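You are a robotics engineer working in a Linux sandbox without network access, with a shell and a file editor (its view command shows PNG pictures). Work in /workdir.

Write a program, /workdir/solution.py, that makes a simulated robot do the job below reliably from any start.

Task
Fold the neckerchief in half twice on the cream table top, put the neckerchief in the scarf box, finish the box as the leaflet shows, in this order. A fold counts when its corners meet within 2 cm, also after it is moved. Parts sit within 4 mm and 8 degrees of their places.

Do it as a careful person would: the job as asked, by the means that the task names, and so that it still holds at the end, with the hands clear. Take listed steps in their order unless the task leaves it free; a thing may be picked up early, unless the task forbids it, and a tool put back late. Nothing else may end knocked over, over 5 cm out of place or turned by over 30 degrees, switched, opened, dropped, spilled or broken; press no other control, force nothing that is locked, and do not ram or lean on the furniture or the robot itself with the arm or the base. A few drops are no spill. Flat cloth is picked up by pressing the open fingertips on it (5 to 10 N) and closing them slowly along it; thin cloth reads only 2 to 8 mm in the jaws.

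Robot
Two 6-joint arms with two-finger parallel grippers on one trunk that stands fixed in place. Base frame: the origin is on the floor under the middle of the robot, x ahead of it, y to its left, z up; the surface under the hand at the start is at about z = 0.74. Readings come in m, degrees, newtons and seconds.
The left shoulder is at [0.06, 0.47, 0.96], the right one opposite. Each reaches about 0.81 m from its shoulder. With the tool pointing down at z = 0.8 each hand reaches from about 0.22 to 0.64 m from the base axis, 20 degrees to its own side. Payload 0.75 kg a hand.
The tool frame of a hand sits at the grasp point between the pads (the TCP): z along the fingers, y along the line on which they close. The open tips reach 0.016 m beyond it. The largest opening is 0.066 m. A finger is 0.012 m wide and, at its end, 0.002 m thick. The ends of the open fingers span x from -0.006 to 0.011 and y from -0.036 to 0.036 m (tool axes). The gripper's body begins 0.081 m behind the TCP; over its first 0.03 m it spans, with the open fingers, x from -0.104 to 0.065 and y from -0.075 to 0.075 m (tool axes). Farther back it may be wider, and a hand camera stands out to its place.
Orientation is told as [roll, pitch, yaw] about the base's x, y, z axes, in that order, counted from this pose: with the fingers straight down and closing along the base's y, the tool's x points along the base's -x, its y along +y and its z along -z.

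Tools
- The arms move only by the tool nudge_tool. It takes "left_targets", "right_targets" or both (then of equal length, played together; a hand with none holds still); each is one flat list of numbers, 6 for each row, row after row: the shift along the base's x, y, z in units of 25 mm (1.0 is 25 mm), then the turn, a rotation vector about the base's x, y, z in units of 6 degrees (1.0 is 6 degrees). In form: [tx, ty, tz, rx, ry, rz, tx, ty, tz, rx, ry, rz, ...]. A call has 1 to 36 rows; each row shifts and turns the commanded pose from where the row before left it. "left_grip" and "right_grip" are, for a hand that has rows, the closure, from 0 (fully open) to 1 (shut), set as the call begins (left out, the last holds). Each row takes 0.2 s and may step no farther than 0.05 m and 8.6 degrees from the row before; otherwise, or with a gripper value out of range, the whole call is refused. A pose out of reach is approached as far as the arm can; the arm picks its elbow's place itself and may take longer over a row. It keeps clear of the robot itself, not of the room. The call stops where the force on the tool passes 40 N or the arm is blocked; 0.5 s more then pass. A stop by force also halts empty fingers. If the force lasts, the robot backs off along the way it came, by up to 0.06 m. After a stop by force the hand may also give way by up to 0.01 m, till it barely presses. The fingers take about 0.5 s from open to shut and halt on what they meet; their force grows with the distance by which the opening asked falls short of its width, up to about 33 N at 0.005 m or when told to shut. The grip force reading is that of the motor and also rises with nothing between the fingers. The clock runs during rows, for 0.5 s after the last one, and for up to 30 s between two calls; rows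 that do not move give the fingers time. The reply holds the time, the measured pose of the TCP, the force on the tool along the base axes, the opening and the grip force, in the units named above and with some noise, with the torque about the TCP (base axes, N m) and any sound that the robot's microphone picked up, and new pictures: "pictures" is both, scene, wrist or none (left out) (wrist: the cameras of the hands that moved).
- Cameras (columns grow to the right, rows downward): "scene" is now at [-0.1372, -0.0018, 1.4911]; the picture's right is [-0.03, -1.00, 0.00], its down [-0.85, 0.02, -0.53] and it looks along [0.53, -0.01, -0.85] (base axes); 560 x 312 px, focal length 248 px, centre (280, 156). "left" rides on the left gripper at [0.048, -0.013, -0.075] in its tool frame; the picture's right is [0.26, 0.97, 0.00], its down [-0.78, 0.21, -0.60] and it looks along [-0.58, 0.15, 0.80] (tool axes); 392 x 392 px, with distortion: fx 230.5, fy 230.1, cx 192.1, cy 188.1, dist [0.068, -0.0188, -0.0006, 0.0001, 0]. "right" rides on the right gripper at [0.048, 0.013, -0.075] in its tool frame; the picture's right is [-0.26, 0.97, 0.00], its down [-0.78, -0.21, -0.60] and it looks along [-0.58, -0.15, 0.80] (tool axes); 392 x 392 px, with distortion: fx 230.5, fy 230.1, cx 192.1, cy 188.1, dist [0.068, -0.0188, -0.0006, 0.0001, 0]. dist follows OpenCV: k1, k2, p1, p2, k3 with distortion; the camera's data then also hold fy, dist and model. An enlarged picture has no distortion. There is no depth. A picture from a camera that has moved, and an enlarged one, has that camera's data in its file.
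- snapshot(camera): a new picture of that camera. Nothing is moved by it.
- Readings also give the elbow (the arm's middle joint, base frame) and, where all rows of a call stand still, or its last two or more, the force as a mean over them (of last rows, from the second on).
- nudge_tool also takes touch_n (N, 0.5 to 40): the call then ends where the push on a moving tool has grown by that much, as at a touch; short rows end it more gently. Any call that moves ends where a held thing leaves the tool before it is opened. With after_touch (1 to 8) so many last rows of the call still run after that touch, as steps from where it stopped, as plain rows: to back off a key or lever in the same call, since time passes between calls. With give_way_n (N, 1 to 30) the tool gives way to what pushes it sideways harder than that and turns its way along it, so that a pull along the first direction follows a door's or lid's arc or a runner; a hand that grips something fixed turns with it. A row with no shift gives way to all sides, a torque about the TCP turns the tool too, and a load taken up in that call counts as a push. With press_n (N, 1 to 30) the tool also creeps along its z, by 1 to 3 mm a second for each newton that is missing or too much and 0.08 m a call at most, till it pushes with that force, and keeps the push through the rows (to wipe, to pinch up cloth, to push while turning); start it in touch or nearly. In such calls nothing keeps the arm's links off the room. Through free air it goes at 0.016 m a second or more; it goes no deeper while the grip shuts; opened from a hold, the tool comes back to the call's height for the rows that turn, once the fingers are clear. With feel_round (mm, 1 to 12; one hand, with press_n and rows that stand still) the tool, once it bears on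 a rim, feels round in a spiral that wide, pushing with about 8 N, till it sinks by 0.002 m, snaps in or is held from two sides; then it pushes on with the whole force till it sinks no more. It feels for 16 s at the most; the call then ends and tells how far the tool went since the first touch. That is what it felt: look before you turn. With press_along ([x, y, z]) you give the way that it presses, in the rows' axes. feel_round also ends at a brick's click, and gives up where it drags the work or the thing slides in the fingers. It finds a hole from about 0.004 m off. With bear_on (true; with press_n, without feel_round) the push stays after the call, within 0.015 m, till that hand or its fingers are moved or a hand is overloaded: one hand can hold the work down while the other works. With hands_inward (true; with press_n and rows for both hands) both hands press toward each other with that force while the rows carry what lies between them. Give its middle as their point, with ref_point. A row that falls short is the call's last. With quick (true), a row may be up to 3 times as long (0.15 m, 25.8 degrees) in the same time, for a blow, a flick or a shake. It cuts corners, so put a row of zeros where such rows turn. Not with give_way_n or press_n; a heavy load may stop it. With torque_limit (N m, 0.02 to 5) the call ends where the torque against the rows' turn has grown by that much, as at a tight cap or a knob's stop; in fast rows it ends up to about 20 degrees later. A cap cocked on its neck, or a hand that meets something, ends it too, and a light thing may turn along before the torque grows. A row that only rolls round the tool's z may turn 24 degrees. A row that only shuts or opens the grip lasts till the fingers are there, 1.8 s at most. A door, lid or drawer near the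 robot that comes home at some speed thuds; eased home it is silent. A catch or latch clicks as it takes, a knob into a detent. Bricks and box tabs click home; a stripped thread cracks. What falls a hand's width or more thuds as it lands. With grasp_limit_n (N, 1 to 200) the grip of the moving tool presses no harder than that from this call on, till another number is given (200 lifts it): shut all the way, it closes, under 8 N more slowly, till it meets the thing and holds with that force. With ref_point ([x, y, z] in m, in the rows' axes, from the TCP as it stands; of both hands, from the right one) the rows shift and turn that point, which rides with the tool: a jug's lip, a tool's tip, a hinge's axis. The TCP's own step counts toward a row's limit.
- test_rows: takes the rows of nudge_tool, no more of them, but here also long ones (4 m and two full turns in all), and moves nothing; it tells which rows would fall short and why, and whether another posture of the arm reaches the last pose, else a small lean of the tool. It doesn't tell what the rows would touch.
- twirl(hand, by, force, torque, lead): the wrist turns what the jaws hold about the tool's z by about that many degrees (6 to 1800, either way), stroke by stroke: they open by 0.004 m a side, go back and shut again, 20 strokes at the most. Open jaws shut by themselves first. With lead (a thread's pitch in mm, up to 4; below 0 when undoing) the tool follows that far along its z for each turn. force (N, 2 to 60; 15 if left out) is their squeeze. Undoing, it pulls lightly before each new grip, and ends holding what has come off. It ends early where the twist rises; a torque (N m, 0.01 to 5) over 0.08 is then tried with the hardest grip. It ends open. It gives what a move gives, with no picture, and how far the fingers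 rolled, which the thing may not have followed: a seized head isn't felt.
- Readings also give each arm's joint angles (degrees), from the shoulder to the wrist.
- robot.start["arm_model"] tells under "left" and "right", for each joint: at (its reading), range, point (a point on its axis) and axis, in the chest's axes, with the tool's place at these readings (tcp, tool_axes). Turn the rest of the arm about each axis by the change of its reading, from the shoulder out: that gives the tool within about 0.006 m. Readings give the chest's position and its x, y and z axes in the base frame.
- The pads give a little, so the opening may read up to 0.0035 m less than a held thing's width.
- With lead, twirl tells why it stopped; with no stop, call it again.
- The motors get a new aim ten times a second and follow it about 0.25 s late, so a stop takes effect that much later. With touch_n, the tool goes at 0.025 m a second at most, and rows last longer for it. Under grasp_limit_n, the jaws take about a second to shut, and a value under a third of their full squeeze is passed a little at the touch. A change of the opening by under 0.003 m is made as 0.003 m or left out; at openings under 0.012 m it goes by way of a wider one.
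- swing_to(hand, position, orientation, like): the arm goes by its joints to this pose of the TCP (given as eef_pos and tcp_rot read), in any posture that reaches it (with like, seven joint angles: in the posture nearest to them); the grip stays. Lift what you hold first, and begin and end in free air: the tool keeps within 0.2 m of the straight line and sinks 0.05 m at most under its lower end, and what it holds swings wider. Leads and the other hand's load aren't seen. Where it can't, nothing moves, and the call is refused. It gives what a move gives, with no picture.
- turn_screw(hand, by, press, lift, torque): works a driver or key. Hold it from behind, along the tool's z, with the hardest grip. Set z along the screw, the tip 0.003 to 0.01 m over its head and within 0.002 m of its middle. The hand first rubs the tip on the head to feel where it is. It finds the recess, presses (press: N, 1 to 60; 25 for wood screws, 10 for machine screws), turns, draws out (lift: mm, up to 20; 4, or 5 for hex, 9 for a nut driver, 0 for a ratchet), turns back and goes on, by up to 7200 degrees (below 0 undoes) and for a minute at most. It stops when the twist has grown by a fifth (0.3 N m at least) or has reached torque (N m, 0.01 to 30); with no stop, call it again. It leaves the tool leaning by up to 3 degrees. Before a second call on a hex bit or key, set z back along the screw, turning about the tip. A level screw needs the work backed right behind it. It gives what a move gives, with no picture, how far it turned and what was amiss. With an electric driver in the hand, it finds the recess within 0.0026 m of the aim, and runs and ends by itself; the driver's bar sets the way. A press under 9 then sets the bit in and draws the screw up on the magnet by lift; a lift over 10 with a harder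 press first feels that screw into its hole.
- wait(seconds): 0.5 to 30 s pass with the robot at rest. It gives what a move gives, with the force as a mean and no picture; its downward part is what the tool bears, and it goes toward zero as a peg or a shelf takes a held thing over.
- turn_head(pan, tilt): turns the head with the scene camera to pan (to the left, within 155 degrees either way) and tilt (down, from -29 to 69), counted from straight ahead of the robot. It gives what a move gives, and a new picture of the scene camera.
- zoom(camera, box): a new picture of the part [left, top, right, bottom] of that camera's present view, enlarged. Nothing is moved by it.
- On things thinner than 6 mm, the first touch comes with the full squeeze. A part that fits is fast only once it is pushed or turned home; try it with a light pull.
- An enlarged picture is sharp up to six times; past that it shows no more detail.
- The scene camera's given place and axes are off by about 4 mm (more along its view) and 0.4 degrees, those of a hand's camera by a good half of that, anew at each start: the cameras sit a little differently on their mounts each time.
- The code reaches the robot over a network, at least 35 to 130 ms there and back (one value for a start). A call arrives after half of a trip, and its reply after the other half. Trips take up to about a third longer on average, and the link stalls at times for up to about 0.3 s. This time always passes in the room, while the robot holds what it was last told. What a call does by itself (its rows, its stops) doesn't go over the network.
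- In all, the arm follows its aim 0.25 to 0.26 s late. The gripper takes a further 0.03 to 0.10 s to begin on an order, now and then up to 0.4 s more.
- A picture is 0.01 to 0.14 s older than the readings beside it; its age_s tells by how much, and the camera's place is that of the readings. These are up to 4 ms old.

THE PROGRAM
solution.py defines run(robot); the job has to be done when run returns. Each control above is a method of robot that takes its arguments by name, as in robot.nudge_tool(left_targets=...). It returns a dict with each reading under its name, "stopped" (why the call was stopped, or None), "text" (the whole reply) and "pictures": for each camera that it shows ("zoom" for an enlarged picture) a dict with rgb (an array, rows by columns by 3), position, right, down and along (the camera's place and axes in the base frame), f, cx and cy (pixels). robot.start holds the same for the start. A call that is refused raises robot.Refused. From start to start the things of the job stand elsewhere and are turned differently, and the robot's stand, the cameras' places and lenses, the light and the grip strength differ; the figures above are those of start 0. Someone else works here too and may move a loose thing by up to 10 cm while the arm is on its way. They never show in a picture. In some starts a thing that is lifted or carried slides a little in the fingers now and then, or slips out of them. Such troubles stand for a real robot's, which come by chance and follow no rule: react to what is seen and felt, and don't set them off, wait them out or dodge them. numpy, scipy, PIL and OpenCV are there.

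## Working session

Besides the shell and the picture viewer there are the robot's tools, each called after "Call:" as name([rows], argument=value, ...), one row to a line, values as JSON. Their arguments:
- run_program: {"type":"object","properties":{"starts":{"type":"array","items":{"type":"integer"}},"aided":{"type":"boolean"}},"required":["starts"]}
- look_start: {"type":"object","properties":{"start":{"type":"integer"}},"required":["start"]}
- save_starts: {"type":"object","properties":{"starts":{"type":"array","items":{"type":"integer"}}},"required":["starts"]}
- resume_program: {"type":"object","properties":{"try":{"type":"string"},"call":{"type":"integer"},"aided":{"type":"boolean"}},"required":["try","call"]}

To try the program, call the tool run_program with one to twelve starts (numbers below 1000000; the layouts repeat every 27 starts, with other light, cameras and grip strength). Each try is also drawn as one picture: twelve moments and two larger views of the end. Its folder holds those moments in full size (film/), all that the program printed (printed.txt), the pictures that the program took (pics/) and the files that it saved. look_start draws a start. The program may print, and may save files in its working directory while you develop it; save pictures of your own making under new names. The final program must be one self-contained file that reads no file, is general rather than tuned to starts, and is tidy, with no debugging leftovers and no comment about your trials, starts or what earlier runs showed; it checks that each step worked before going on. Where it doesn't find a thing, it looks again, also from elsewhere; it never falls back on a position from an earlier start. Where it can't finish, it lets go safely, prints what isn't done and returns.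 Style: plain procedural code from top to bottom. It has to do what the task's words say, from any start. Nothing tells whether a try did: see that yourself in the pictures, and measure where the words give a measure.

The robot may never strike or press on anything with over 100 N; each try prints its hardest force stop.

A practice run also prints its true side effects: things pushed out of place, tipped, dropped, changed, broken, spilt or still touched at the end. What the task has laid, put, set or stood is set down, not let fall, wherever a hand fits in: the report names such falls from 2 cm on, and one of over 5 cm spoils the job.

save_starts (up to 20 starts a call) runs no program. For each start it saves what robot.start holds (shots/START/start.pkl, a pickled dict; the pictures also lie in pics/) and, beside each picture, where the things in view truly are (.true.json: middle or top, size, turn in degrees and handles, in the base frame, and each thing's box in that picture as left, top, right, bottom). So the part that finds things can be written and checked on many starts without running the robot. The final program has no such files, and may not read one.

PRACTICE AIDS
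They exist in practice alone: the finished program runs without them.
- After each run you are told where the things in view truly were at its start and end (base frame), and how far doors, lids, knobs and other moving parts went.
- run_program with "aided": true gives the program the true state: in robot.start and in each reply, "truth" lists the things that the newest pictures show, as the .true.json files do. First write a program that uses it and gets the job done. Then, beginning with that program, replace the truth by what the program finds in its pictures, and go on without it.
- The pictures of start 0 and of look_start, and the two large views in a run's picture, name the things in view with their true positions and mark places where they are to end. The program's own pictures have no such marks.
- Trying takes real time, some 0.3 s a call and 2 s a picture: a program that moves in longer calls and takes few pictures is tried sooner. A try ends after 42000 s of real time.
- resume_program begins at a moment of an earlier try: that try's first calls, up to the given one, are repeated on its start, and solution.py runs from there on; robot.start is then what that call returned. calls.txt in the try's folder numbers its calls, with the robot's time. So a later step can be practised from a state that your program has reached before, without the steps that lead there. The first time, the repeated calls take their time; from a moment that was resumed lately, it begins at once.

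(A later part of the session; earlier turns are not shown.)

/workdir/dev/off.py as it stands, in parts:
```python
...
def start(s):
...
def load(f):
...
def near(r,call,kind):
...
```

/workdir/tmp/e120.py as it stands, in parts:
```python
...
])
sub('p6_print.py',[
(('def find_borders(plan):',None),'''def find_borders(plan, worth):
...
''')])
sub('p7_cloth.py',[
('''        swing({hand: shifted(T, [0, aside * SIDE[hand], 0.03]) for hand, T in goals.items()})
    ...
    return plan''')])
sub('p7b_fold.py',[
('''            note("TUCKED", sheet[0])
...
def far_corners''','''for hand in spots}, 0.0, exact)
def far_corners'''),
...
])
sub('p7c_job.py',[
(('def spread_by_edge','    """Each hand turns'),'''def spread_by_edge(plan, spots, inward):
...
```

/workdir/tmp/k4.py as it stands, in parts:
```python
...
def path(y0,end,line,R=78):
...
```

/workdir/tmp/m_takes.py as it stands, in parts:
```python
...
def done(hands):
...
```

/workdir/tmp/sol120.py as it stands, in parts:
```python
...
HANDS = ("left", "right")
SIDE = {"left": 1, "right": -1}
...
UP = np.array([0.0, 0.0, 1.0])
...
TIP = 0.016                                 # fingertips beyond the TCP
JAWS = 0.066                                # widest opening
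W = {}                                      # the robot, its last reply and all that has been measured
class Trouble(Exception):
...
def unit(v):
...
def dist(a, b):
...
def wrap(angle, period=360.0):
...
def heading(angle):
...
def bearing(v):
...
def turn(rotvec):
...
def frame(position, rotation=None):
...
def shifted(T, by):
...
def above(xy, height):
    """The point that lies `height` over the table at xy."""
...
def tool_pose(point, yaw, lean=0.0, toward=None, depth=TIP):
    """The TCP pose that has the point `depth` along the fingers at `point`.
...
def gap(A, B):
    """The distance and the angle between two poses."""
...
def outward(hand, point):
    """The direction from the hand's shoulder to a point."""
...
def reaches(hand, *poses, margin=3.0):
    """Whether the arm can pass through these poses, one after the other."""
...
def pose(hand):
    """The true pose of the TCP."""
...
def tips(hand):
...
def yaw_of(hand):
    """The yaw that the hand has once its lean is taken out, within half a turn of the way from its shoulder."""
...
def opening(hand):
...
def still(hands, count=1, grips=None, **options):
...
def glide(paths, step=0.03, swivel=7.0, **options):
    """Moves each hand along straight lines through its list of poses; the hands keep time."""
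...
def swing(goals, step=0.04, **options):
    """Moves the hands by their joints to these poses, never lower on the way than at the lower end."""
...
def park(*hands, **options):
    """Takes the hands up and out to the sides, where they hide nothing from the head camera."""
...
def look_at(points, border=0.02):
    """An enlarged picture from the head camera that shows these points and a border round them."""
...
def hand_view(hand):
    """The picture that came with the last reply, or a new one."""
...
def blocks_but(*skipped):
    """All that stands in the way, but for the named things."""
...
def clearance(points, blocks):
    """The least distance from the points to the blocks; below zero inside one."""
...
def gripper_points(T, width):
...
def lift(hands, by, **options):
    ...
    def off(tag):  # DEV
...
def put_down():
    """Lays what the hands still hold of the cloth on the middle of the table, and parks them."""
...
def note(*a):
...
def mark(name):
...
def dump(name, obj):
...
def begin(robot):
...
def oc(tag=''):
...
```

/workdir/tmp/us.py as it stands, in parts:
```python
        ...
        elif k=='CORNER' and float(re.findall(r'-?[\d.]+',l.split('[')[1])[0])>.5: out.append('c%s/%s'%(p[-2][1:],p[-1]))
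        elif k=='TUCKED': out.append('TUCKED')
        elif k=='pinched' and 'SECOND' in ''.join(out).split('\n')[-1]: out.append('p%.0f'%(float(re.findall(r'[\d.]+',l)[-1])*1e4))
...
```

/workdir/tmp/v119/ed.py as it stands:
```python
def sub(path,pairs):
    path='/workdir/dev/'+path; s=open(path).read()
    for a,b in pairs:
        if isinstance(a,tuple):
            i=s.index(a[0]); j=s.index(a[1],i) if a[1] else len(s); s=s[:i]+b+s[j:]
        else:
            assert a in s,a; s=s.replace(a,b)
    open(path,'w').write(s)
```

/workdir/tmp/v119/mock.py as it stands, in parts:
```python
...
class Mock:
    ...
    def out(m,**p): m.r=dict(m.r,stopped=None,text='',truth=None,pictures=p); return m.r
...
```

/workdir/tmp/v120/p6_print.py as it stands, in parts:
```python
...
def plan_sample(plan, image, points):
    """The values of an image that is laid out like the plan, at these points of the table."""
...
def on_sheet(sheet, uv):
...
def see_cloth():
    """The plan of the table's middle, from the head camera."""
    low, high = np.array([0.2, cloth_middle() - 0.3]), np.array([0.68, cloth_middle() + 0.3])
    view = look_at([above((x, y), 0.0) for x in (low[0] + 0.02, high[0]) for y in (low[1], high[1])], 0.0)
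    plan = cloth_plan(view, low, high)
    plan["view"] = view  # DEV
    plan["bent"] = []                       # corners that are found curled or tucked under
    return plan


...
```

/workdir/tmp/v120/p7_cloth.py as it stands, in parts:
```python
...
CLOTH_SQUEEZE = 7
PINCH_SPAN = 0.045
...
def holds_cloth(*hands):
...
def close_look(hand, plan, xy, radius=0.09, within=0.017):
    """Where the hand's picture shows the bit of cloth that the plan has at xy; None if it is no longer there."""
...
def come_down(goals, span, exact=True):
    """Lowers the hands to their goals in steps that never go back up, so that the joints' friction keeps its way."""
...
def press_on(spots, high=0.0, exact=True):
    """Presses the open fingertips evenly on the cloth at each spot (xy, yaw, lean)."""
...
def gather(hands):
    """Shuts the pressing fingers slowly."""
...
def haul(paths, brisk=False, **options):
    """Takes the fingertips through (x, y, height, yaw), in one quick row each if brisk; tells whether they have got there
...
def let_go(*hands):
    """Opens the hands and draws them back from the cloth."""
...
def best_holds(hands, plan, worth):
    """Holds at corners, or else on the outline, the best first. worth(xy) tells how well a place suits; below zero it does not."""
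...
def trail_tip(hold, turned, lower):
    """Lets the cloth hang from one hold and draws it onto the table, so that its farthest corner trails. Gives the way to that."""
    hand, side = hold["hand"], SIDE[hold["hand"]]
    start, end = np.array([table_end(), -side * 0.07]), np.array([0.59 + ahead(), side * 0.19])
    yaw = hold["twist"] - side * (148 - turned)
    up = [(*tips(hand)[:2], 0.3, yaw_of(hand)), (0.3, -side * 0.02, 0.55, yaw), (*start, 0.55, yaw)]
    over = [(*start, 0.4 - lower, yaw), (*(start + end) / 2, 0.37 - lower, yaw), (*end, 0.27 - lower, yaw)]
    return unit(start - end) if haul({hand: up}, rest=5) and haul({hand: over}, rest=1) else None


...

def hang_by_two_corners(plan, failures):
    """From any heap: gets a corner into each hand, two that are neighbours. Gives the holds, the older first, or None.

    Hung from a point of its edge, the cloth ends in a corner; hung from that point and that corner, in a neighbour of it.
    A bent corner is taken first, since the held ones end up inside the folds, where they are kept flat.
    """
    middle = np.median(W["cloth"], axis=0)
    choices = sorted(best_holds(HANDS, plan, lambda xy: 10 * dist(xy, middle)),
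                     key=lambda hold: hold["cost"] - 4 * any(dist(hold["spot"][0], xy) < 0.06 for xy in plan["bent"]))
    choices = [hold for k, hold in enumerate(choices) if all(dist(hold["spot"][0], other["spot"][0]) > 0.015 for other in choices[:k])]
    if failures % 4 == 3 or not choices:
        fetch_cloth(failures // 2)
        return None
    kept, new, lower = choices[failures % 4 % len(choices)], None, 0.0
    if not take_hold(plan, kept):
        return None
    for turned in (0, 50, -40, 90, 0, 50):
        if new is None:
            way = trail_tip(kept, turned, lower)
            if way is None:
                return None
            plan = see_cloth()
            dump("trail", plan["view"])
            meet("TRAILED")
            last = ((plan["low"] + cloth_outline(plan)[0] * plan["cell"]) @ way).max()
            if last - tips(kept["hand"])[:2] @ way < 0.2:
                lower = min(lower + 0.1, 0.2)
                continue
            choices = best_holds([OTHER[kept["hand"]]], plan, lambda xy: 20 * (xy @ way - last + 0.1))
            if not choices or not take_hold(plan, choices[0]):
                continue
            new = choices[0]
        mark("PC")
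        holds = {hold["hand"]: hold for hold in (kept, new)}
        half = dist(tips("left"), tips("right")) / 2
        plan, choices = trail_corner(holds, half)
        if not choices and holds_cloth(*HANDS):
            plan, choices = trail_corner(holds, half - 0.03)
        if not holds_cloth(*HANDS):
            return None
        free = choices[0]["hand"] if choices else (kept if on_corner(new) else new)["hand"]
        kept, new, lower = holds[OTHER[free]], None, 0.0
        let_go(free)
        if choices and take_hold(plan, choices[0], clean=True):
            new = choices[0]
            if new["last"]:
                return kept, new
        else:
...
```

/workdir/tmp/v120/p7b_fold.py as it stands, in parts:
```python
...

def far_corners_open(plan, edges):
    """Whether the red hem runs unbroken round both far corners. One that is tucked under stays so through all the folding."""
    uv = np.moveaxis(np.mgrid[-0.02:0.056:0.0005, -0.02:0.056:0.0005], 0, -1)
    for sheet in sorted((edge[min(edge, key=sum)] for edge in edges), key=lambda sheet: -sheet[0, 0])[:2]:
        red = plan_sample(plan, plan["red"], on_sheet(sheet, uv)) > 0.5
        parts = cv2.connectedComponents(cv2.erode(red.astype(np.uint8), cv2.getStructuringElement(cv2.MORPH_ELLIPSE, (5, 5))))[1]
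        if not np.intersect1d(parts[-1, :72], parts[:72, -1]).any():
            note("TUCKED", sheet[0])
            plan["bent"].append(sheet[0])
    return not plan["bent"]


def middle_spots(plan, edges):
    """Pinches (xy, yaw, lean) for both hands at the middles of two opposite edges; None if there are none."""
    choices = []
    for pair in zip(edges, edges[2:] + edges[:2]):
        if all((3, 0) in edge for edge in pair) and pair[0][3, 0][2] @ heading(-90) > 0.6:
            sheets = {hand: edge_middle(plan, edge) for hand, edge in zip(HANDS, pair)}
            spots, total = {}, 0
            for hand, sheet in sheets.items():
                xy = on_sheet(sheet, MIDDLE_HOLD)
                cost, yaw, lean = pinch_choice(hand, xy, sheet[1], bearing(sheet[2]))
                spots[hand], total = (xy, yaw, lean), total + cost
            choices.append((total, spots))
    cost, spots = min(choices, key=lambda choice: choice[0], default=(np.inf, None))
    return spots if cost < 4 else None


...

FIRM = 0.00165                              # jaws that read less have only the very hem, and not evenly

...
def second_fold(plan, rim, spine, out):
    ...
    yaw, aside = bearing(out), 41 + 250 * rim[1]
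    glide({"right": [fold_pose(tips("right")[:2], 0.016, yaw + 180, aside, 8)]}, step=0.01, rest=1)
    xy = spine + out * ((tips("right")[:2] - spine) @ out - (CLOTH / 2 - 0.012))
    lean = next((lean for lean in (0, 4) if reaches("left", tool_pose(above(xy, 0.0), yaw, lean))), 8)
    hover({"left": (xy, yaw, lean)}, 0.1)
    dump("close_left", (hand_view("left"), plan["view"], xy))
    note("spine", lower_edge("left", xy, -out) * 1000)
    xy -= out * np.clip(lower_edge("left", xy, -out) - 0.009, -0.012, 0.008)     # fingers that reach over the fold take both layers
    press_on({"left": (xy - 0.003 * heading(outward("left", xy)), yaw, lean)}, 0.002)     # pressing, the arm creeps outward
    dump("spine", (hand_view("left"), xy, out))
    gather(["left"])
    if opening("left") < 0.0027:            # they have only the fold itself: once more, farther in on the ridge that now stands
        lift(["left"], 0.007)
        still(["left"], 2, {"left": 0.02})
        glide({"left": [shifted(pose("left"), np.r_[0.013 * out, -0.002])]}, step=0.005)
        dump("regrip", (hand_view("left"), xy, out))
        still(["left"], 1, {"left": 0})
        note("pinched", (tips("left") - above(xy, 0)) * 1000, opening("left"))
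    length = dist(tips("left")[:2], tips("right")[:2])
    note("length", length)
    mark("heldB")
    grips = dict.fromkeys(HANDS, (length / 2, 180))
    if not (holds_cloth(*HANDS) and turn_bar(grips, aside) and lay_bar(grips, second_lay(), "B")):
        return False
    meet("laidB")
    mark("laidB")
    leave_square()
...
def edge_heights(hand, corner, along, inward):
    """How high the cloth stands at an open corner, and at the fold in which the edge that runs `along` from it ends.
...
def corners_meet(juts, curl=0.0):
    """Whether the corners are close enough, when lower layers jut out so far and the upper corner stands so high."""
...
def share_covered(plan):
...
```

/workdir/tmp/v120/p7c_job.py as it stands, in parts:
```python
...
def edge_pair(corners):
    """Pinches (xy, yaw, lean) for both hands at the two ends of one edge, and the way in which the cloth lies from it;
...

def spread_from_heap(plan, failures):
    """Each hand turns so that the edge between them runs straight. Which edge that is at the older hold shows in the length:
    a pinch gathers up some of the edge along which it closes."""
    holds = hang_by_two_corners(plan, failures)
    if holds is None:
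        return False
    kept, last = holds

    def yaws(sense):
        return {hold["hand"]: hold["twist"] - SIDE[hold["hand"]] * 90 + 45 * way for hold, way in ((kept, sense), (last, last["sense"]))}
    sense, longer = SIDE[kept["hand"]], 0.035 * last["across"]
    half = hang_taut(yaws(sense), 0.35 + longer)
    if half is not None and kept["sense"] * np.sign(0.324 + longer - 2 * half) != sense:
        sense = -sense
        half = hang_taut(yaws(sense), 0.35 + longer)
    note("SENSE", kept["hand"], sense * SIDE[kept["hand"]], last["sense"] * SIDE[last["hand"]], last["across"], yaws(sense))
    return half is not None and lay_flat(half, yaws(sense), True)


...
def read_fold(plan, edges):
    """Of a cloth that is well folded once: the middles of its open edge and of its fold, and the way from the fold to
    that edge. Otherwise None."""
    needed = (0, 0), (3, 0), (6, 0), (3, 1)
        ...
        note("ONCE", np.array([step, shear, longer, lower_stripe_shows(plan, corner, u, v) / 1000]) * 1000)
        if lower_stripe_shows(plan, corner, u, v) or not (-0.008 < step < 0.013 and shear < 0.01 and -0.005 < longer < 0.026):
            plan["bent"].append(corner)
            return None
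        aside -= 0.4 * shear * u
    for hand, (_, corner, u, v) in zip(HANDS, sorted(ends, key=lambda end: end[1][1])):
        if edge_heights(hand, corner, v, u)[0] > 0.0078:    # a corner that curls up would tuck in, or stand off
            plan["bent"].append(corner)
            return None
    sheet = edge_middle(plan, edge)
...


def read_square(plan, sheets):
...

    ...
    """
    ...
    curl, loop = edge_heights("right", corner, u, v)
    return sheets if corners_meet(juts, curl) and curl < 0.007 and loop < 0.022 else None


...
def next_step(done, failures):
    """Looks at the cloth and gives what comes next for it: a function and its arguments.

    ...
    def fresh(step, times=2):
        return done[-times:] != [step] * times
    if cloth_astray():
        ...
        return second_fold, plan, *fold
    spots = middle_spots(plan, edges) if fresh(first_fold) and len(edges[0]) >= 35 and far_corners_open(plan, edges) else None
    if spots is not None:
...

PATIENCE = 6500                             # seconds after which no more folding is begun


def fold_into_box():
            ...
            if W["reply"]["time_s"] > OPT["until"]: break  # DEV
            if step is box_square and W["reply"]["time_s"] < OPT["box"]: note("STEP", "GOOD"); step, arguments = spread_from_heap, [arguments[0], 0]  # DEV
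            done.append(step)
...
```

```bash
cd /workdir && cat dev/ed.py && cat > tmp/e123.py <<'E'
import sys; sys.path.insert(0,'/workdir/dev')
from ed import sub
sub('p6_print.py', [('    plan["bent"] = []                       # corners that are found curled or tucked under\n','')])
sub('p7_cloth.py', [
('''    up = [(*tips(hand)[:2], 0.3, yaw_of(hand)), (0.3''','''    up = [(*tips(hand)[:2], max(tips(hand)[2] - W["table"], 0.3), yaw_of(hand)), (0.3'''),
('def hang_by_two_corners(plan, failures):','''def hand_over(kept, new):
    """Lifts the cloth by the new hold and lets the other one go."""
    paths = {hand: [(x, SIDE[hand] * y, height, yaw_of(hand))]
             for hand, x, y, height in ((kept["hand"], 0.45, 0.15, 0.12), (new["hand"], 0.34, 0.08, 0.45))}
    lifted = haul(paths)
    let_go(kept["hand"])
    park(kept["hand"])
    return lifted


def hang_by_two_corners(plan, failures, turn_over):'''),
('''    A bent corner is taken first, since the held ones end up inside the folds, where they are kept flat.
''','''    The face that is pinched ends up on top, so to turn the cloth over it is first trailed backward, and taken by that tip.
'''),
('''    choices = sorted(best_holds(HANDS, plan, lambda xy: 10 * dist(xy, middle)),
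                     key=lambda hold: hold["cost"] - 4 * any(dist(hold["spot"][0], xy) < 0.06 for xy in plan["bent"]))
''','''    choices = best_holds(HANDS, plan, lambda xy: 10 * dist(xy, middle))
'''),
('''    for turned in (0, 50, -40, 90, 0, 50):
        if new is None:
            way = trail_tip(kept, turned, lower)
''','''    for turned in [0] * turn_over + [0, 50, -40, 90, 0, 50]:
        if new is None:
            way = trail_tip(kept, 180 - turned if turn_over else turned, lower)
'''),
('''            new = choices[0]
        mark("PC")
''','''            new = choices[0]
        if turn_over:
            note("OVER")
            if not hand_over(kept, new):
                return None
            kept, new, lower, turn_over = new, None, 0.0, False
            continue
        mark("PC")
'''),
])
sub('p7b_fold.py', [
(('def far_corners_open(plan, edges):','def middle_spots(plan, edges):'),'''def far_corners(edges):
    """The sheets at the two corners of an open cloth that end up outside the folds, one for each hand."""
    sheets = sorted((edge[min(edge, key=sum)] for edge in edges), key=lambda sheet: -sheet[0, 0])[:2]
    return dict(zip(HANDS, sorted(sheets, key=lambda sheet: -sheet[0, 1])))


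def tucked_under(plan, sheet):
    """Whether the red hem is broken at a corner. One that is tucked under would stay so through all the folding."""
    red = plan_sample(plan, plan["red"], on_sheet(sheet, np.moveaxis(np.mgrid[-0.02:0.056:0.0005, -0.02:0.056:0.0005], 0, -1))) > 0.5
    parts = cv2.connectedComponents(cv2.erode(red.astype(np.uint8), cv2.getStructuringElement(cv2.MORPH_ELLIPSE, (5, 5))))[1]
    return not np.intersect1d(parts[-1, :72], parts[:72, -1]).any()


TIP_SPAN = 0.048
BEND_BACK = [(0.003, 0.03, 0), (0.018, 0.065, 5), (0.042, 0.1, 20), (0.06, 0.125, 60), (0.045, 0.1, 25), (0.028, 0.06, 5)]


def tip_poses(hand, xy, inward, high=0.004, gain=1.0):
    """The pose in which the jaws shut on a tip that stands at xy, and the poses that bend it back; None if there are none."""
    yaw = outward(hand, xy) + wrap(bearing(inward) + 90 - outward(hand, xy), 180)
    hinge, blocks = np.cross([*inward, 0], UP), blocks_but("cloth")
    for lean in range(0, 48, 4):
        R = tool_pose(np.zeros(3), yaw, lean)[:3, :3]
        poses = []
        for inset, height, bend in [(0.0, high + 0.002 + 0.006 * np.sin(np.radians(lean)), 0)] + BEND_BACK:
            bent = turn(hinge * np.radians(bend * gain)) @ R
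            poses.append(frame(above(xy + inset * inward, height) - bent @ [0.0035, 0, TIP - 0.002], bent))
        if (reaches(hand, *poses) and reaches(hand, *(shifted(T, 0.02 * UP) for T in poses)) and reaches(hand, shifted(poses[0], 0.08 * UP))
                and all(clearance(gripper_points(T, TIP_SPAN), blocks) > 0.008 for T in poses)):
            note("tip poses", hand, xy, "%.0f %.0f" % (yaw, lean))
            return poses
    return None


def uncurl_corners(plan, corners, attempt):
    """The jaws shut just over the corners. A tip that curls up is caught so, lifted, and bent back by the cloth's own weight.

    Tells whether there was one.
    """
    inset, paths = (0.012, 0.022)[attempt % 2], {}
    rng = np.random.default_rng(int(W["reply"]["time_s"] * 100)); inset = rng.choice([0.012, 0.017, 0.022]) if attempt == 0 else inset  # DEV
    for hand, sheet in corners.items():
        inward = unit(unit(sheet[1]) + unit(sheet[2]))
        high, gain = rng.choice([0.003, 0.004, 0.0055]), rng.choice([0.75, 1.0, 1.25])  # DEV
        note("UNCURL", hand, attempt, inset * 1000, high * 1000, gain)
        poses = tip_poses(hand, sheet[0] + inset * inward, inward, high, gain)
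        if poses is not None:
            paths[hand] = poses
    if not paths:
        return False
    swing({hand: shifted(path[0], 0.07 * UP) for hand, path in paths.items()}, grips=dict.fromkeys(paths, JAWS), quick=True, rest=2,
          pictures="wrist")
    for hand in list(paths):
        xy = on_sheet(corners[hand], (0.05, 0.05))
        seen = close_look(hand, plan, xy, 0.045)
        if seen is None:
            del paths[hand]
        else:
            paths[hand] = [shifted(T, np.r_[seen - xy, 0]) for T in paths[hand]]
    if not paths:
        return False
    come_down({hand: shifted(path[0], -0.003 * UP) for hand, path in paths.items()}, TIP_SPAN)
    for hand in paths: dump("tipopen_" + hand, (hand_view(hand), corners[hand]))  # DEV
    still(paths, 5, dict.fromkeys(paths, 0), grasp_limit_n=CLOTH_SQUEEZE + 1)
    for hand in paths: dump("tipshut_" + hand, (hand_view(hand), corners[hand]))  # DEV
    for hand in paths: note("CAUGHT", hand, opening(hand), (pose(hand) - paths[hand][0])[:3, 3] * 1000)  # DEV
    oc("SHUT")
    paths = {hand: path[1:] for hand, path in paths.items() if holds_cloth(hand)}
    if paths:
        glide({hand: path[:4] for hand, path in paths.items()}, 0.015, 5.0, rest=2)
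        for hand in paths: note("BENT", hand, opening(hand), gap(pose(hand), paths[hand][3]))  # DEV
        dump("bent", look_at([tips(hand) for hand in paths], 0.08))
        glide({hand: path[4:] for hand, path in paths.items()}, 0.015, 5.0)
        let_go(*paths)
    return bool(paths)


'''),
(('    press_on({"left": (xy - 0.003','    length = dist(tips("left")'),'''    for again in (True, False):
        press_on({"left": (xy - 0.003 * heading(outward("left", xy)), yaw, lean)}, 0.002)     # pressing, the arm creeps outward
        dump("spine", (hand_view("left"), xy, out))
        gather(["left"])
        if opening("left") > TWO_LAYERS or not again:
            break
        xy += out * (0.004 if opening("left") < 0.00195 else -0.004)    # they have only the fold itself, or only the upper layer
        lift(["left"], 0.007)
        still(["left"], 3, {"left": PINCH_SPAN})
'''),
('FIRM = 0.00165 ','TWO_LAYERS = 0.00265\nFIRM = 0.00165 '),
])
sub('p7c_job.py', [
('def spread_from_heap(plan, failures):','def spread_from_heap(plan, failures, turn_over):'),
('hang_by_two_corners(plan, failures)','hang_by_two_corners(plan, failures, turn_over)'),
('''-0.005 < longer < 0.026):
            plan["bent"].append(corner)
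''','''-0.005 < longer < 0.026):
'''),
('''    for hand, (_, corner, u, v) in zip(HANDS, sorted(ends, key=lambda end: end[1][1])):
        if edge_heights(hand, corner, v, u)[0] > 0.0078:    # a corner that curls up would tuck in, or stand off
            plan["bent"].append(corner)
''','''    for hand, (_, corner, u, v), most in zip(HANDS, sorted(ends, key=lambda end: end[1][1]), (0.0085, 0.012)):
        if edge_heights(hand, corner, v, u)[0] > most:      # a corner that curls up would tuck in, or stand off
'''),
('corners_meet(juts, curl) and curl < 0.007 and loop','corners_meet(juts, curl) and loop'),
(('    spots = middle_spots(plan, edges) if fresh','\n\nPATIENCE'),'''    if len(edges[0]) >= 35:
        if any(tucked_under(plan, sheet) for sheet in far_corners(edges).values()):
            note("TUCKED")
            return spread_from_heap, plan, failures, True
        spots = middle_spots(plan, edges) if fresh(first_fold) else None
        uncurled = next((k for k, step in enumerate(done[::-1]) if step is not uncurl_corners), len(done))
        if spots is not None and (uncurled == 0 or uncurled < 4 and not failures):
            return uncurl_corners, plan, far_corners(edges), uncurled
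        if spots is not None:
            return first_fold, plan, spots
    pair = edge_pair(corners) if fresh(spread_by_edge) and share_covered(plan) > 0.62 else None
    if pair is not None:
        return spread_by_edge, plan, *pair
    return spread_from_heap, plan, failures, False
'''),
('[arguments[0], 0]  # DEV','[arguments[0], 0, False]  # DEV'),
])
E
python3 tmp/e123.py && grep -n '"bent"' dev/p*.py; grep -n "def middle_spots" dev/p7b_fold.py; sed -n '/^def second_fold/,/^def second_lay/p' dev/p7b_fold.py | sed -n 10,30p
```

```text
def sub(path,pairs):
    path='/workdir/dev/'+path; s=open(path).read()
    for a,b in pairs:
        if isinstance(a,tuple):
            i=s.index(a[0]); j=s.index(a[1],i) if a[1] else len(s); s=s[:i]+b+s[j:]
        else:
            assert a in s,a; s=s.replace(a,b)
    open(path,'w').write(s)
dev/p7b_fold.py:106:        dump("bent", look_at([tips(hand) for hand in paths], 0.08))
112:def middle_spots(plan, edges):
    dump("close_left", (hand_view("left"), plan["view"], xy))
    note("spine", lower_edge("left", xy, -out) * 1000)
    xy -= out * np.clip(lower_edge("left", xy, -out) - 0.009, -0.012, 0.008)     # fingers that reach over the fold take both layers
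    for again in (True, False):
        press_on({"left": (xy - 0.003 * heading(outward("left", xy)), yaw, lean)}, 0.002)     # pressing, the arm creeps outward
        dump("spine", (hand_view("left"), xy, out))
        gather(["left"])
        if opening("left") > TWO_LAYERS or not again:
            break
        xy += out * (0.004 if opening("left") < 0.00195 else -0.004)    # they have only the fold itself, or only the upper layer
        lift(["left"], 0.007)
        still(["left"], 3, {"left": PINCH_SPAN})
    length = dist(tips("left")[:2], tips("right")[:2])
    note("length", length)
    mark("heldB")
    grips = dict.fromkeys(HANDS, (length / 2, 180))
    if not (holds_cloth(*HANDS) and turn_bar(grips, aside) and lay_bar(grips, second_lay(), "B")):
        return False
    meet("laidB")
    mark("laidB")
    leave_square()
```

```bash
cd /workdir && python3 - <<'E'
import sys; sys.path.insert(0,'/workdir/dev')
from ed import sub
sub('p7c_job.py', [('        return done[-times:] != [step] * times','        return [other for other in done if other is not uncurl_corners][-times:] != [step] * times')])
E
cp dev/m_t.py dev/m_t_once.py.txt; cat > dev/m_u.py <<'E'
def run(robot):
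    begin(robot)
    import glob
    v=pickle.load(open(sorted(glob.glob('/workdir/runs/118_start52/35[6-9]_state.pkl')+glob.glob('/workdir/runs/118_start52/36[0-3]_state.pkl'))[0],'rb'))[0]
    globals()['look_at']=lambda *a,**k:v
    W['left'].setdefault('tint',W['scene']['tint']); W['right'].setdefault('tint',W['scene']['tint'])
    globals()['close_look']=lambda hand,plan,xy,*a:xy
    done=[]
    for f in (0,0,1):
        step,*a=next_step(done,f); note(step.__name__); done.append(step); note(step(*a)); put_down()
    note(spread_from_heap(a[0],0,True)); put_down()
    note(spread_from_heap(a[0],1,True)); put_down()
E
python3 dev/build.py dev/m_u.py runs/118_start52/mark_356_look.pkl; python3 dev/mock.py runs/118_start52/mark_356_look.pkl | tail; cut -c1-150 tmp/mock/log.txt | grep -v "quick rows" | head -70
```

```text
118_start52 resume at call 356
ok
698 #356 resumed 356 ['stopped', 'text', 'time_s', 'left_eef_pos', 'left_tcp_rot', 'left_ft_force']
698 #357 NODES 3 48
698 #358 TUCKED
698 #358 spread_from_heap
698 #358 HOLD left corner [0.266 0.162] -3 0 cost 0.2 twist 44
698 #363 down [array([-0.,  0.,  6.])]
698 #365 pressed [array([-0.,  0.,  8.])]
698 #366 pinched [('left', 0.0032)]
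698 #367 lifted [0.0032]
698 #369 haul [array([ 0.,  0., -0.])] [0.0032]
698 #370 haul [array([-0.,  0., -0.])] [0.0032]
698 #371 HOLD right corner [ 0.258 -0.172] 2 0 cost 0.2 twist -44
698 #376 down [array([-0., -0.,  6.])]
698 #378 pressed [array([-0., -0.,  8.])]
698 #379 pinched [('right', 0.0032)]
698 #380 lifted [0.0032]
698 #380 OVER
698 #381 haul [array([-0.,  0., -0.]), array([-0., -0., -0.])] [0.0032, 0.0032]
698 #385 haul [array([ 0., -0., -0.])] [0.0032]
698 #386 haul [array([-0., -0., -0.])] [0.0032]
698 #387 HOLD left corner [0.266 0.162] -3 0 cost 0.2 twist 44
698 #392 down [array([-0.,  0.,  6.])]
698 #394 pressed [array([-0.,  0.,  8.])]
698 #395 pinched [('left', 0.0032)]
698 #396 lifted [0.0032]
698 #397 haul [array([-0.,  0., -0.]), array([-0.,  0., -0.])] [0.0032, 0.0032]
698 #399 haul [array([-0.,  0., -0.]), array([-0., -0., -0.])] [0.0032, 0.0032]
698 #402 HOLD right corner [ 0.258 -0.172] 2 0 cost 0.2 twist -44
698 #407 down [array([-0., -0.,  6.])]
698 #409 pressed [array([-0., -0.,  8.])]
698 #410 pinched [('right', 0.0032)]
698 #411 lifted [0.0032]
698 #417 haul [array([ 0.,  0., -0.])] [0.0032]
698 #418 haul [array([-0.,  0., -0.])] [0.0032]
698 #419 HOLD right corner [ 0.258 -0.172] 2 0 cost 0.2 twist -44
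698 #424 down [array([-0., -0.,  6.])]
698 #426 pressed [array([-0., -0.,  8.])]
698 #427 pinched [('right', 0.0032)]
698 #428 lifted [0.0032]
698 #429 haul [array([-0.,  0., -0.]), array([-0.,  0., -0.])] [0.0032, 0.0032]
698 #431 haul [array([-0.,  0., -0.]), array([-0., -0., -0.])] [0.0032, 0.0032]
698 #434 HOLD right corner [ 0.258 -0.172] 2 0 cost 0.2 twist -44
698 #439 down [array([-0., -0.,  6.])]
698 #441 pressed [array([-0., -0.,  8.])]
698 #442 pinched [('right', 0.0032)]
698 #443 lifted [0.0032]
698 #449 haul [array([ 0.,  0., -0.])] [0.0032]
698 #450 haul [array([-0.,  0., -0.])] [0.0032]
698 #451 HOLD right corner [ 0.258 -0.172] 2 0 cost 0.2 twist -44
698 #456 down [array([-0., -0.,  6.])]
698 #458 pressed [array([-0., -0.,  8.])]
698 #459 pinched [('right', 0.0032)]
698 #460 lifted [0.0032]
698 #461 haul [array([-0.,  0., -0.]), array([-0.,  0., -0.])] [0.0032, 0.0032]
698 #463 haul [array([-0.,  0., -0.]), array([-0., -0., -0.])] [0.0032, 0.0032]
698 #466 HOLD right corner [ 0.258 -0.172] 2 0 cost 0.2 twist -44
698 #471 down [array([-0., -0.,  6.])]
698 #473 pressed [array([-0., -0.,  8.])]
698 #474 pinched [('right', 0.0032)]
698 #475 lifted [0.0032]
698 #481 haul [array([ 0.,  0., -0.])] [0.0032]
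698 #482 haul [array([-0.,  0., -0.])] [0.0032]
698 #483 HOLD right corner [ 0.258 -0.172] 2 0 cost 0.2 twist -44
698 #488 down [array([-0., -0.,  6.])]
698 #490 pressed [array([-0., -0.,  8.])]
698 #491 pinched [('right', 0.0032)]
698 #492 lifted [0.0032]
698 #493 haul [array([-0.,  0., -0.]), array([-0.,  0., -0.])] [0.0032, 0.0032]
698 #495 haul [array([-0.,  0., -0.]), array([-0., -0., -0.])] [0.0032, 0.0032]
698 #498 HOLD right corner [ 0.258 -0.172] 2 0 cost 0.2 twist -44
```

```bash
cd /workdir && sed -i "s/    done=\[\]/    done=[]; globals()['tucked_under']=lambda *a:False/; /spread_from_heap/d" dev/m_u.py && python3 dev/build.py dev/m_u.py runs/118_start52/mark_356_look.pkl; python3 dev/mock.py runs/118_start52/mark_356_look.pkl v | head -24 | cut -c1-150 | tail -12; cut -c1-150 tmp/mock/log.txt | grep -v "quick rows" | head -16; cat > tmp/tp.py <<'E'
import sys; sys.path.insert(0,'/workdir/dev')
from off import *
import off, time
L=[]; off.note=lambda *a: L.append(a[-1].split()[1])
t=time.time()
for S in pickle.load(open('/workdir/tmp/corners_122.pkl','rb')):
    for s in S:
        if s['step'].startswith('spread') and s['open']>.92:
            load(near(s['r'],s['call'],'state')); c=s['c'][:,:2]; m=c.mean(0)
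            for k in np.argsort(-c[:,0])[:2]:
                h='left' if c[k,1]>m[1] else 'right'; w=unit(m-c[k])
                if tip_poses(h,c[k]+.008*w,w,.004,1.25) is None: L.append('X%s'%c[k])
print(' '.join(L),time.time()-t)
E
python3 tmp/tp.py
```

```text
118_start52 resume at call 356
MOCK 376 left rows 10 q [-39. -10. 105.  -3.  82. -39.] step [6. 5. 3. 2. 5. 1.]
MOCK 376 right rows 10 q [-40.  -9. 106.   1.  82. -39.] step [6. 5. 4. 2. 3. 1.]
MOCK 378 left rows 12 q [ 27.  46.  68.  11.  34. -24.] step [7. 6. 4. 1. 5. 2.]
MOCK 378 right rows 12 q [ 24.  50.  58.  12.  48. -27.] step [6. 6. 5. 1. 3. 1.]
MOCK 379 left rows 2 q [ 27.  49.  68.  12.  30. -26.] step [0. 2. 0. 1. 2. 1.]
MOCK 379 right rows 2 q [ 24.  53.  59.  12.  44. -28.] step [0. 1. 1. 0. 2. 1.]
MOCK 380 left rows 1 q [ 27.  51.  68.  13.  29. -26.] step [0. 1. 0. 1. 1. 1.]
MOCK 380 right rows 1 q [ 24.  54.  60.  13.  43. -29.] step [0. 1. 0. 0. 1. 0.]
MOCK 392 left rows 22 q [ 16.  65.  48.  78.  77. -30.] step [1. 2. 1. 6. 3. 2.]
MOCK 392 right rows 22 q [ 16.  61.  38.  51.  80. -27.] step [1. 1. 2. 3. 3. 1.]
MOCK 393 left rows 14 q [ 28.  48.  69.  20.  33. -27.] step [1. 2. 2. 6. 4. 3.]
MOCK 393 right rows 14 q [ 25.  50.  62.  16.  46. -28.] step [1. 1. 2. 3. 3. 1.]
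698 #356 resumed 356 ['stopped', 'text', 'time_s', 'left_eef_pos', 'left_tcp_rot', 'left_ft_force']
698 #357 NODES 3 48
698 #358 middle [ 0.    -1.122 -0.821 -0.616  0.919]
698 #358 middle [ 0.    -0.034 -0.458 -0.564 -0.44   6.464]
698 #358 uncurl_corners
698 #358 UNCURL left 0 12.0 5.5 1.25
698 #358 tip poses left [0.627 0.171] -41 32
698 #358 UNCURL right 0 12.0 3.0 0.75
698 #358 tip poses right [ 0.632 -0.195] 46 24
698 #366 down [array([-0.013,  0.012,  2.999]), array([-0.014, -0.008,  2.999])]
698 #371 CAUGHT left 0.0032 [-0.013  0.012 -0.001]
698 #371 CAUGHT right 0.0032 [-0.014 -0.008 -0.001]
698 #373 BENT left 0.0032 (5.042827647872356e-07, 5.7053861772778786e-05)
698 #373 BENT right 0.0032 (1.0136048765168201e-06, 0.00020239423305228534)
698 #376 True
698 #377 NODES 3 48
32 28 36 28 40 40 36 32 36 24 32 28 32 36 X[ 0.622 -0.117] 28 32 X[ 0.621 -0.112] 32 28 28 32 40 24 28 28 40 24 40 16 36 28 32 32 36 36 24 24 36 28 36 24 36 32 32 24 32 36 36 32 X[0.626 0.072] 8 32 40 28 40 32 28 28 32 36 36 40 36 32 32 32 32 36 28 36 28 32 28 44 40 40 40 36 32 40 36 44 40 36 28 32 36 40 24 32 32 14.378118515014648
```

```bash
cd /workdir && python3 - <<'E'
import sys; sys.path.insert(0,'/workdir/dev')
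from ed import sub
sub('p7b_fold.py', [('''        R = tool_pose(np.zeros(3), yaw, lean)[:3, :3]
''',''),('''            bent = turn(hinge * np.radians(bend * gain)) @ R
            poses.append(frame(above(xy + inset * inward, height) - bent @ [0.0035, 0, TIP - 0.002], bent))
''','''            R = turn(hinge * np.radians(bend * gain)) @ tool_pose(np.zeros(3), yaw, lean + bend * gain / 4)[:3, :3]
            poses.append(frame(above(xy + inset * inward, height) - R @ [0.0035, 0, TIP - 0.002], R))
''')])
E
python3 tmp/tp.py; python3 dev/build.py dev/m_u.py runs/118_start52/mark_356_look.pkl; python3 dev/mock.py runs/118_start52/mark_356_look.pkl v | head -24 | cut -c1-150 | tail -12;python3 - <<'E'
import sys; sys.path.insert(0,'/workdir/dev')
from off import *
start(0); print(np.degrees(W['left']['range']).round().tolist())
E
```

```text
16 12 16 8 20 20 16 16 16 8 12 8 12 20 24 8 12 24 20 8 12 16 20 12 8 16 24 8 24 0 20 12 16 12 16 16 8 8 16 12 16 8 16 12 12 8 16 16 16 16 36 0 16 24 8 28 12 20 8 20 20 16 20 16 16 12 16 16 20 8 16 8 12 8 24 20 24 20 20 16 24 16 28 20 16 12 16 16 20 4 16 12 7.224802494049072
118_start52 resume at call 356
MOCK 376 left rows 10 q [-39. -10. 105.  -3.  82. -39.] step [7. 6. 6. 1. 2. 2.]
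MOCK 376 right rows 10 q [-40.  -9. 106.   1.  82. -39.] step [6. 6. 5. 1. 2. 2.]
MOCK 378 left rows 13 q [ 28.  59.  39.   1.  65. -15.] step [6. 6. 6. 0. 2. 2.]
MOCK 378 right rows 13 q [ 25.  63.  31.   4.  74. -21.] step [6. 7. 7. 0. 1. 2.]
MOCK 379 left rows 2 q [ 28.  61.  41.   1.  61. -15.] step [0. 1. 1. 0. 2. 0.]
MOCK 379 right rows 2 q [ 25.  64.  34.   5.  69. -21.] step [0. 1. 2. 0. 2. 0.]
MOCK 380 left rows 1 q [ 28.  62.  41.   1.  59. -15.] step [0. 1. 0. 0. 1. 0.]
MOCK 380 right rows 1 q [ 25.  65.  34.   5.  68. -21.] step [0. 1. 1. 0. 1. 0.]
MOCK 392 left rows 22 q [ 16.  63.  53.  80.  74. -33.] step [1. 1. 1. 5. 1. 2.]
MOCK 392 right rows 22 q [ 16.  62.  36.  50.  81. -26.] step [1. 1. 1. 3. 1. 1.]
MOCK 393 left rows 16 q [ 29.  58.  45.   8.  60. -16.] step [1. 1. 1. 5. 1. 2.]
MOCK 393 right rows 16 q [ 26.  60.  40.   8.  67. -21.] step [1. 0. 0. 3. 1. 1.]
[[-175.0, 175.0], [-104.0, 70.0], [2.0, 178.0], [-175.0, 175.0], [-105.0, 126.0], [-175.0, 175.0]]
```

```bash
cd /workdir && python3 - <<'E'
import sys; sys.path.insert(0,'/workdir/dev')
from ed import sub
sub('p7b_fold.py', [('if (reaches(hand, *poses) and reaches','if (reaches(hand, *poses, margin=6) and reaches')])
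s=open('/workdir/tmp/us.py').read()
s=s.replace("        elif k=='TUCKED'","        elif k=='OVER': out.append('OVER')\n        elif k=='CAUGHT': out.append('c%s%.0f'%(p[3][0],float(p[4])*1e4))\n        elif k=='TUCKED'")
open('/workdir/tmp/us.py','w').write(s)
E
python3 tmp/tp.py; python3 dev/build.py dev/m_t.py runs/118_start52/mark_385_look.pkl; python3 dev/mock.py runs/118_start52/mark_385_look.pkl | tail -3; python3 dev/build.py dev/m_u.py runs/118_start52/mark_356_look.pkl; python3 dev/mock.py runs/118_start52/mark_356_look.pkl | tail -3;  python3 dev/build.py dev/m_all.py; mkdir -p tmp/v123; cp dev/*.py tmp/v123
```

```text
16 12 20 12 24 24 20 20 20 8 16 12 16 24 28 12 16 28 20 12 12 16 24 16 12 16 24 8 28 0 20 12 20 16 20 20 8 8 20 12 20 8 20 16 16 8 16 20 20 20 X[0.626 0.072] 0 16 28 12 X[0.604 0.074] 16 20 12 24 20 20 24 20 16 16 16 16 20 12 20 12 16 12 28 24 28 24 20 20 24 20 32 24 20 16 20 20 24 8 16 16 5.068858861923218
118_start52 resume at call 385
ok
118_start52 resume at call 356
ok
```

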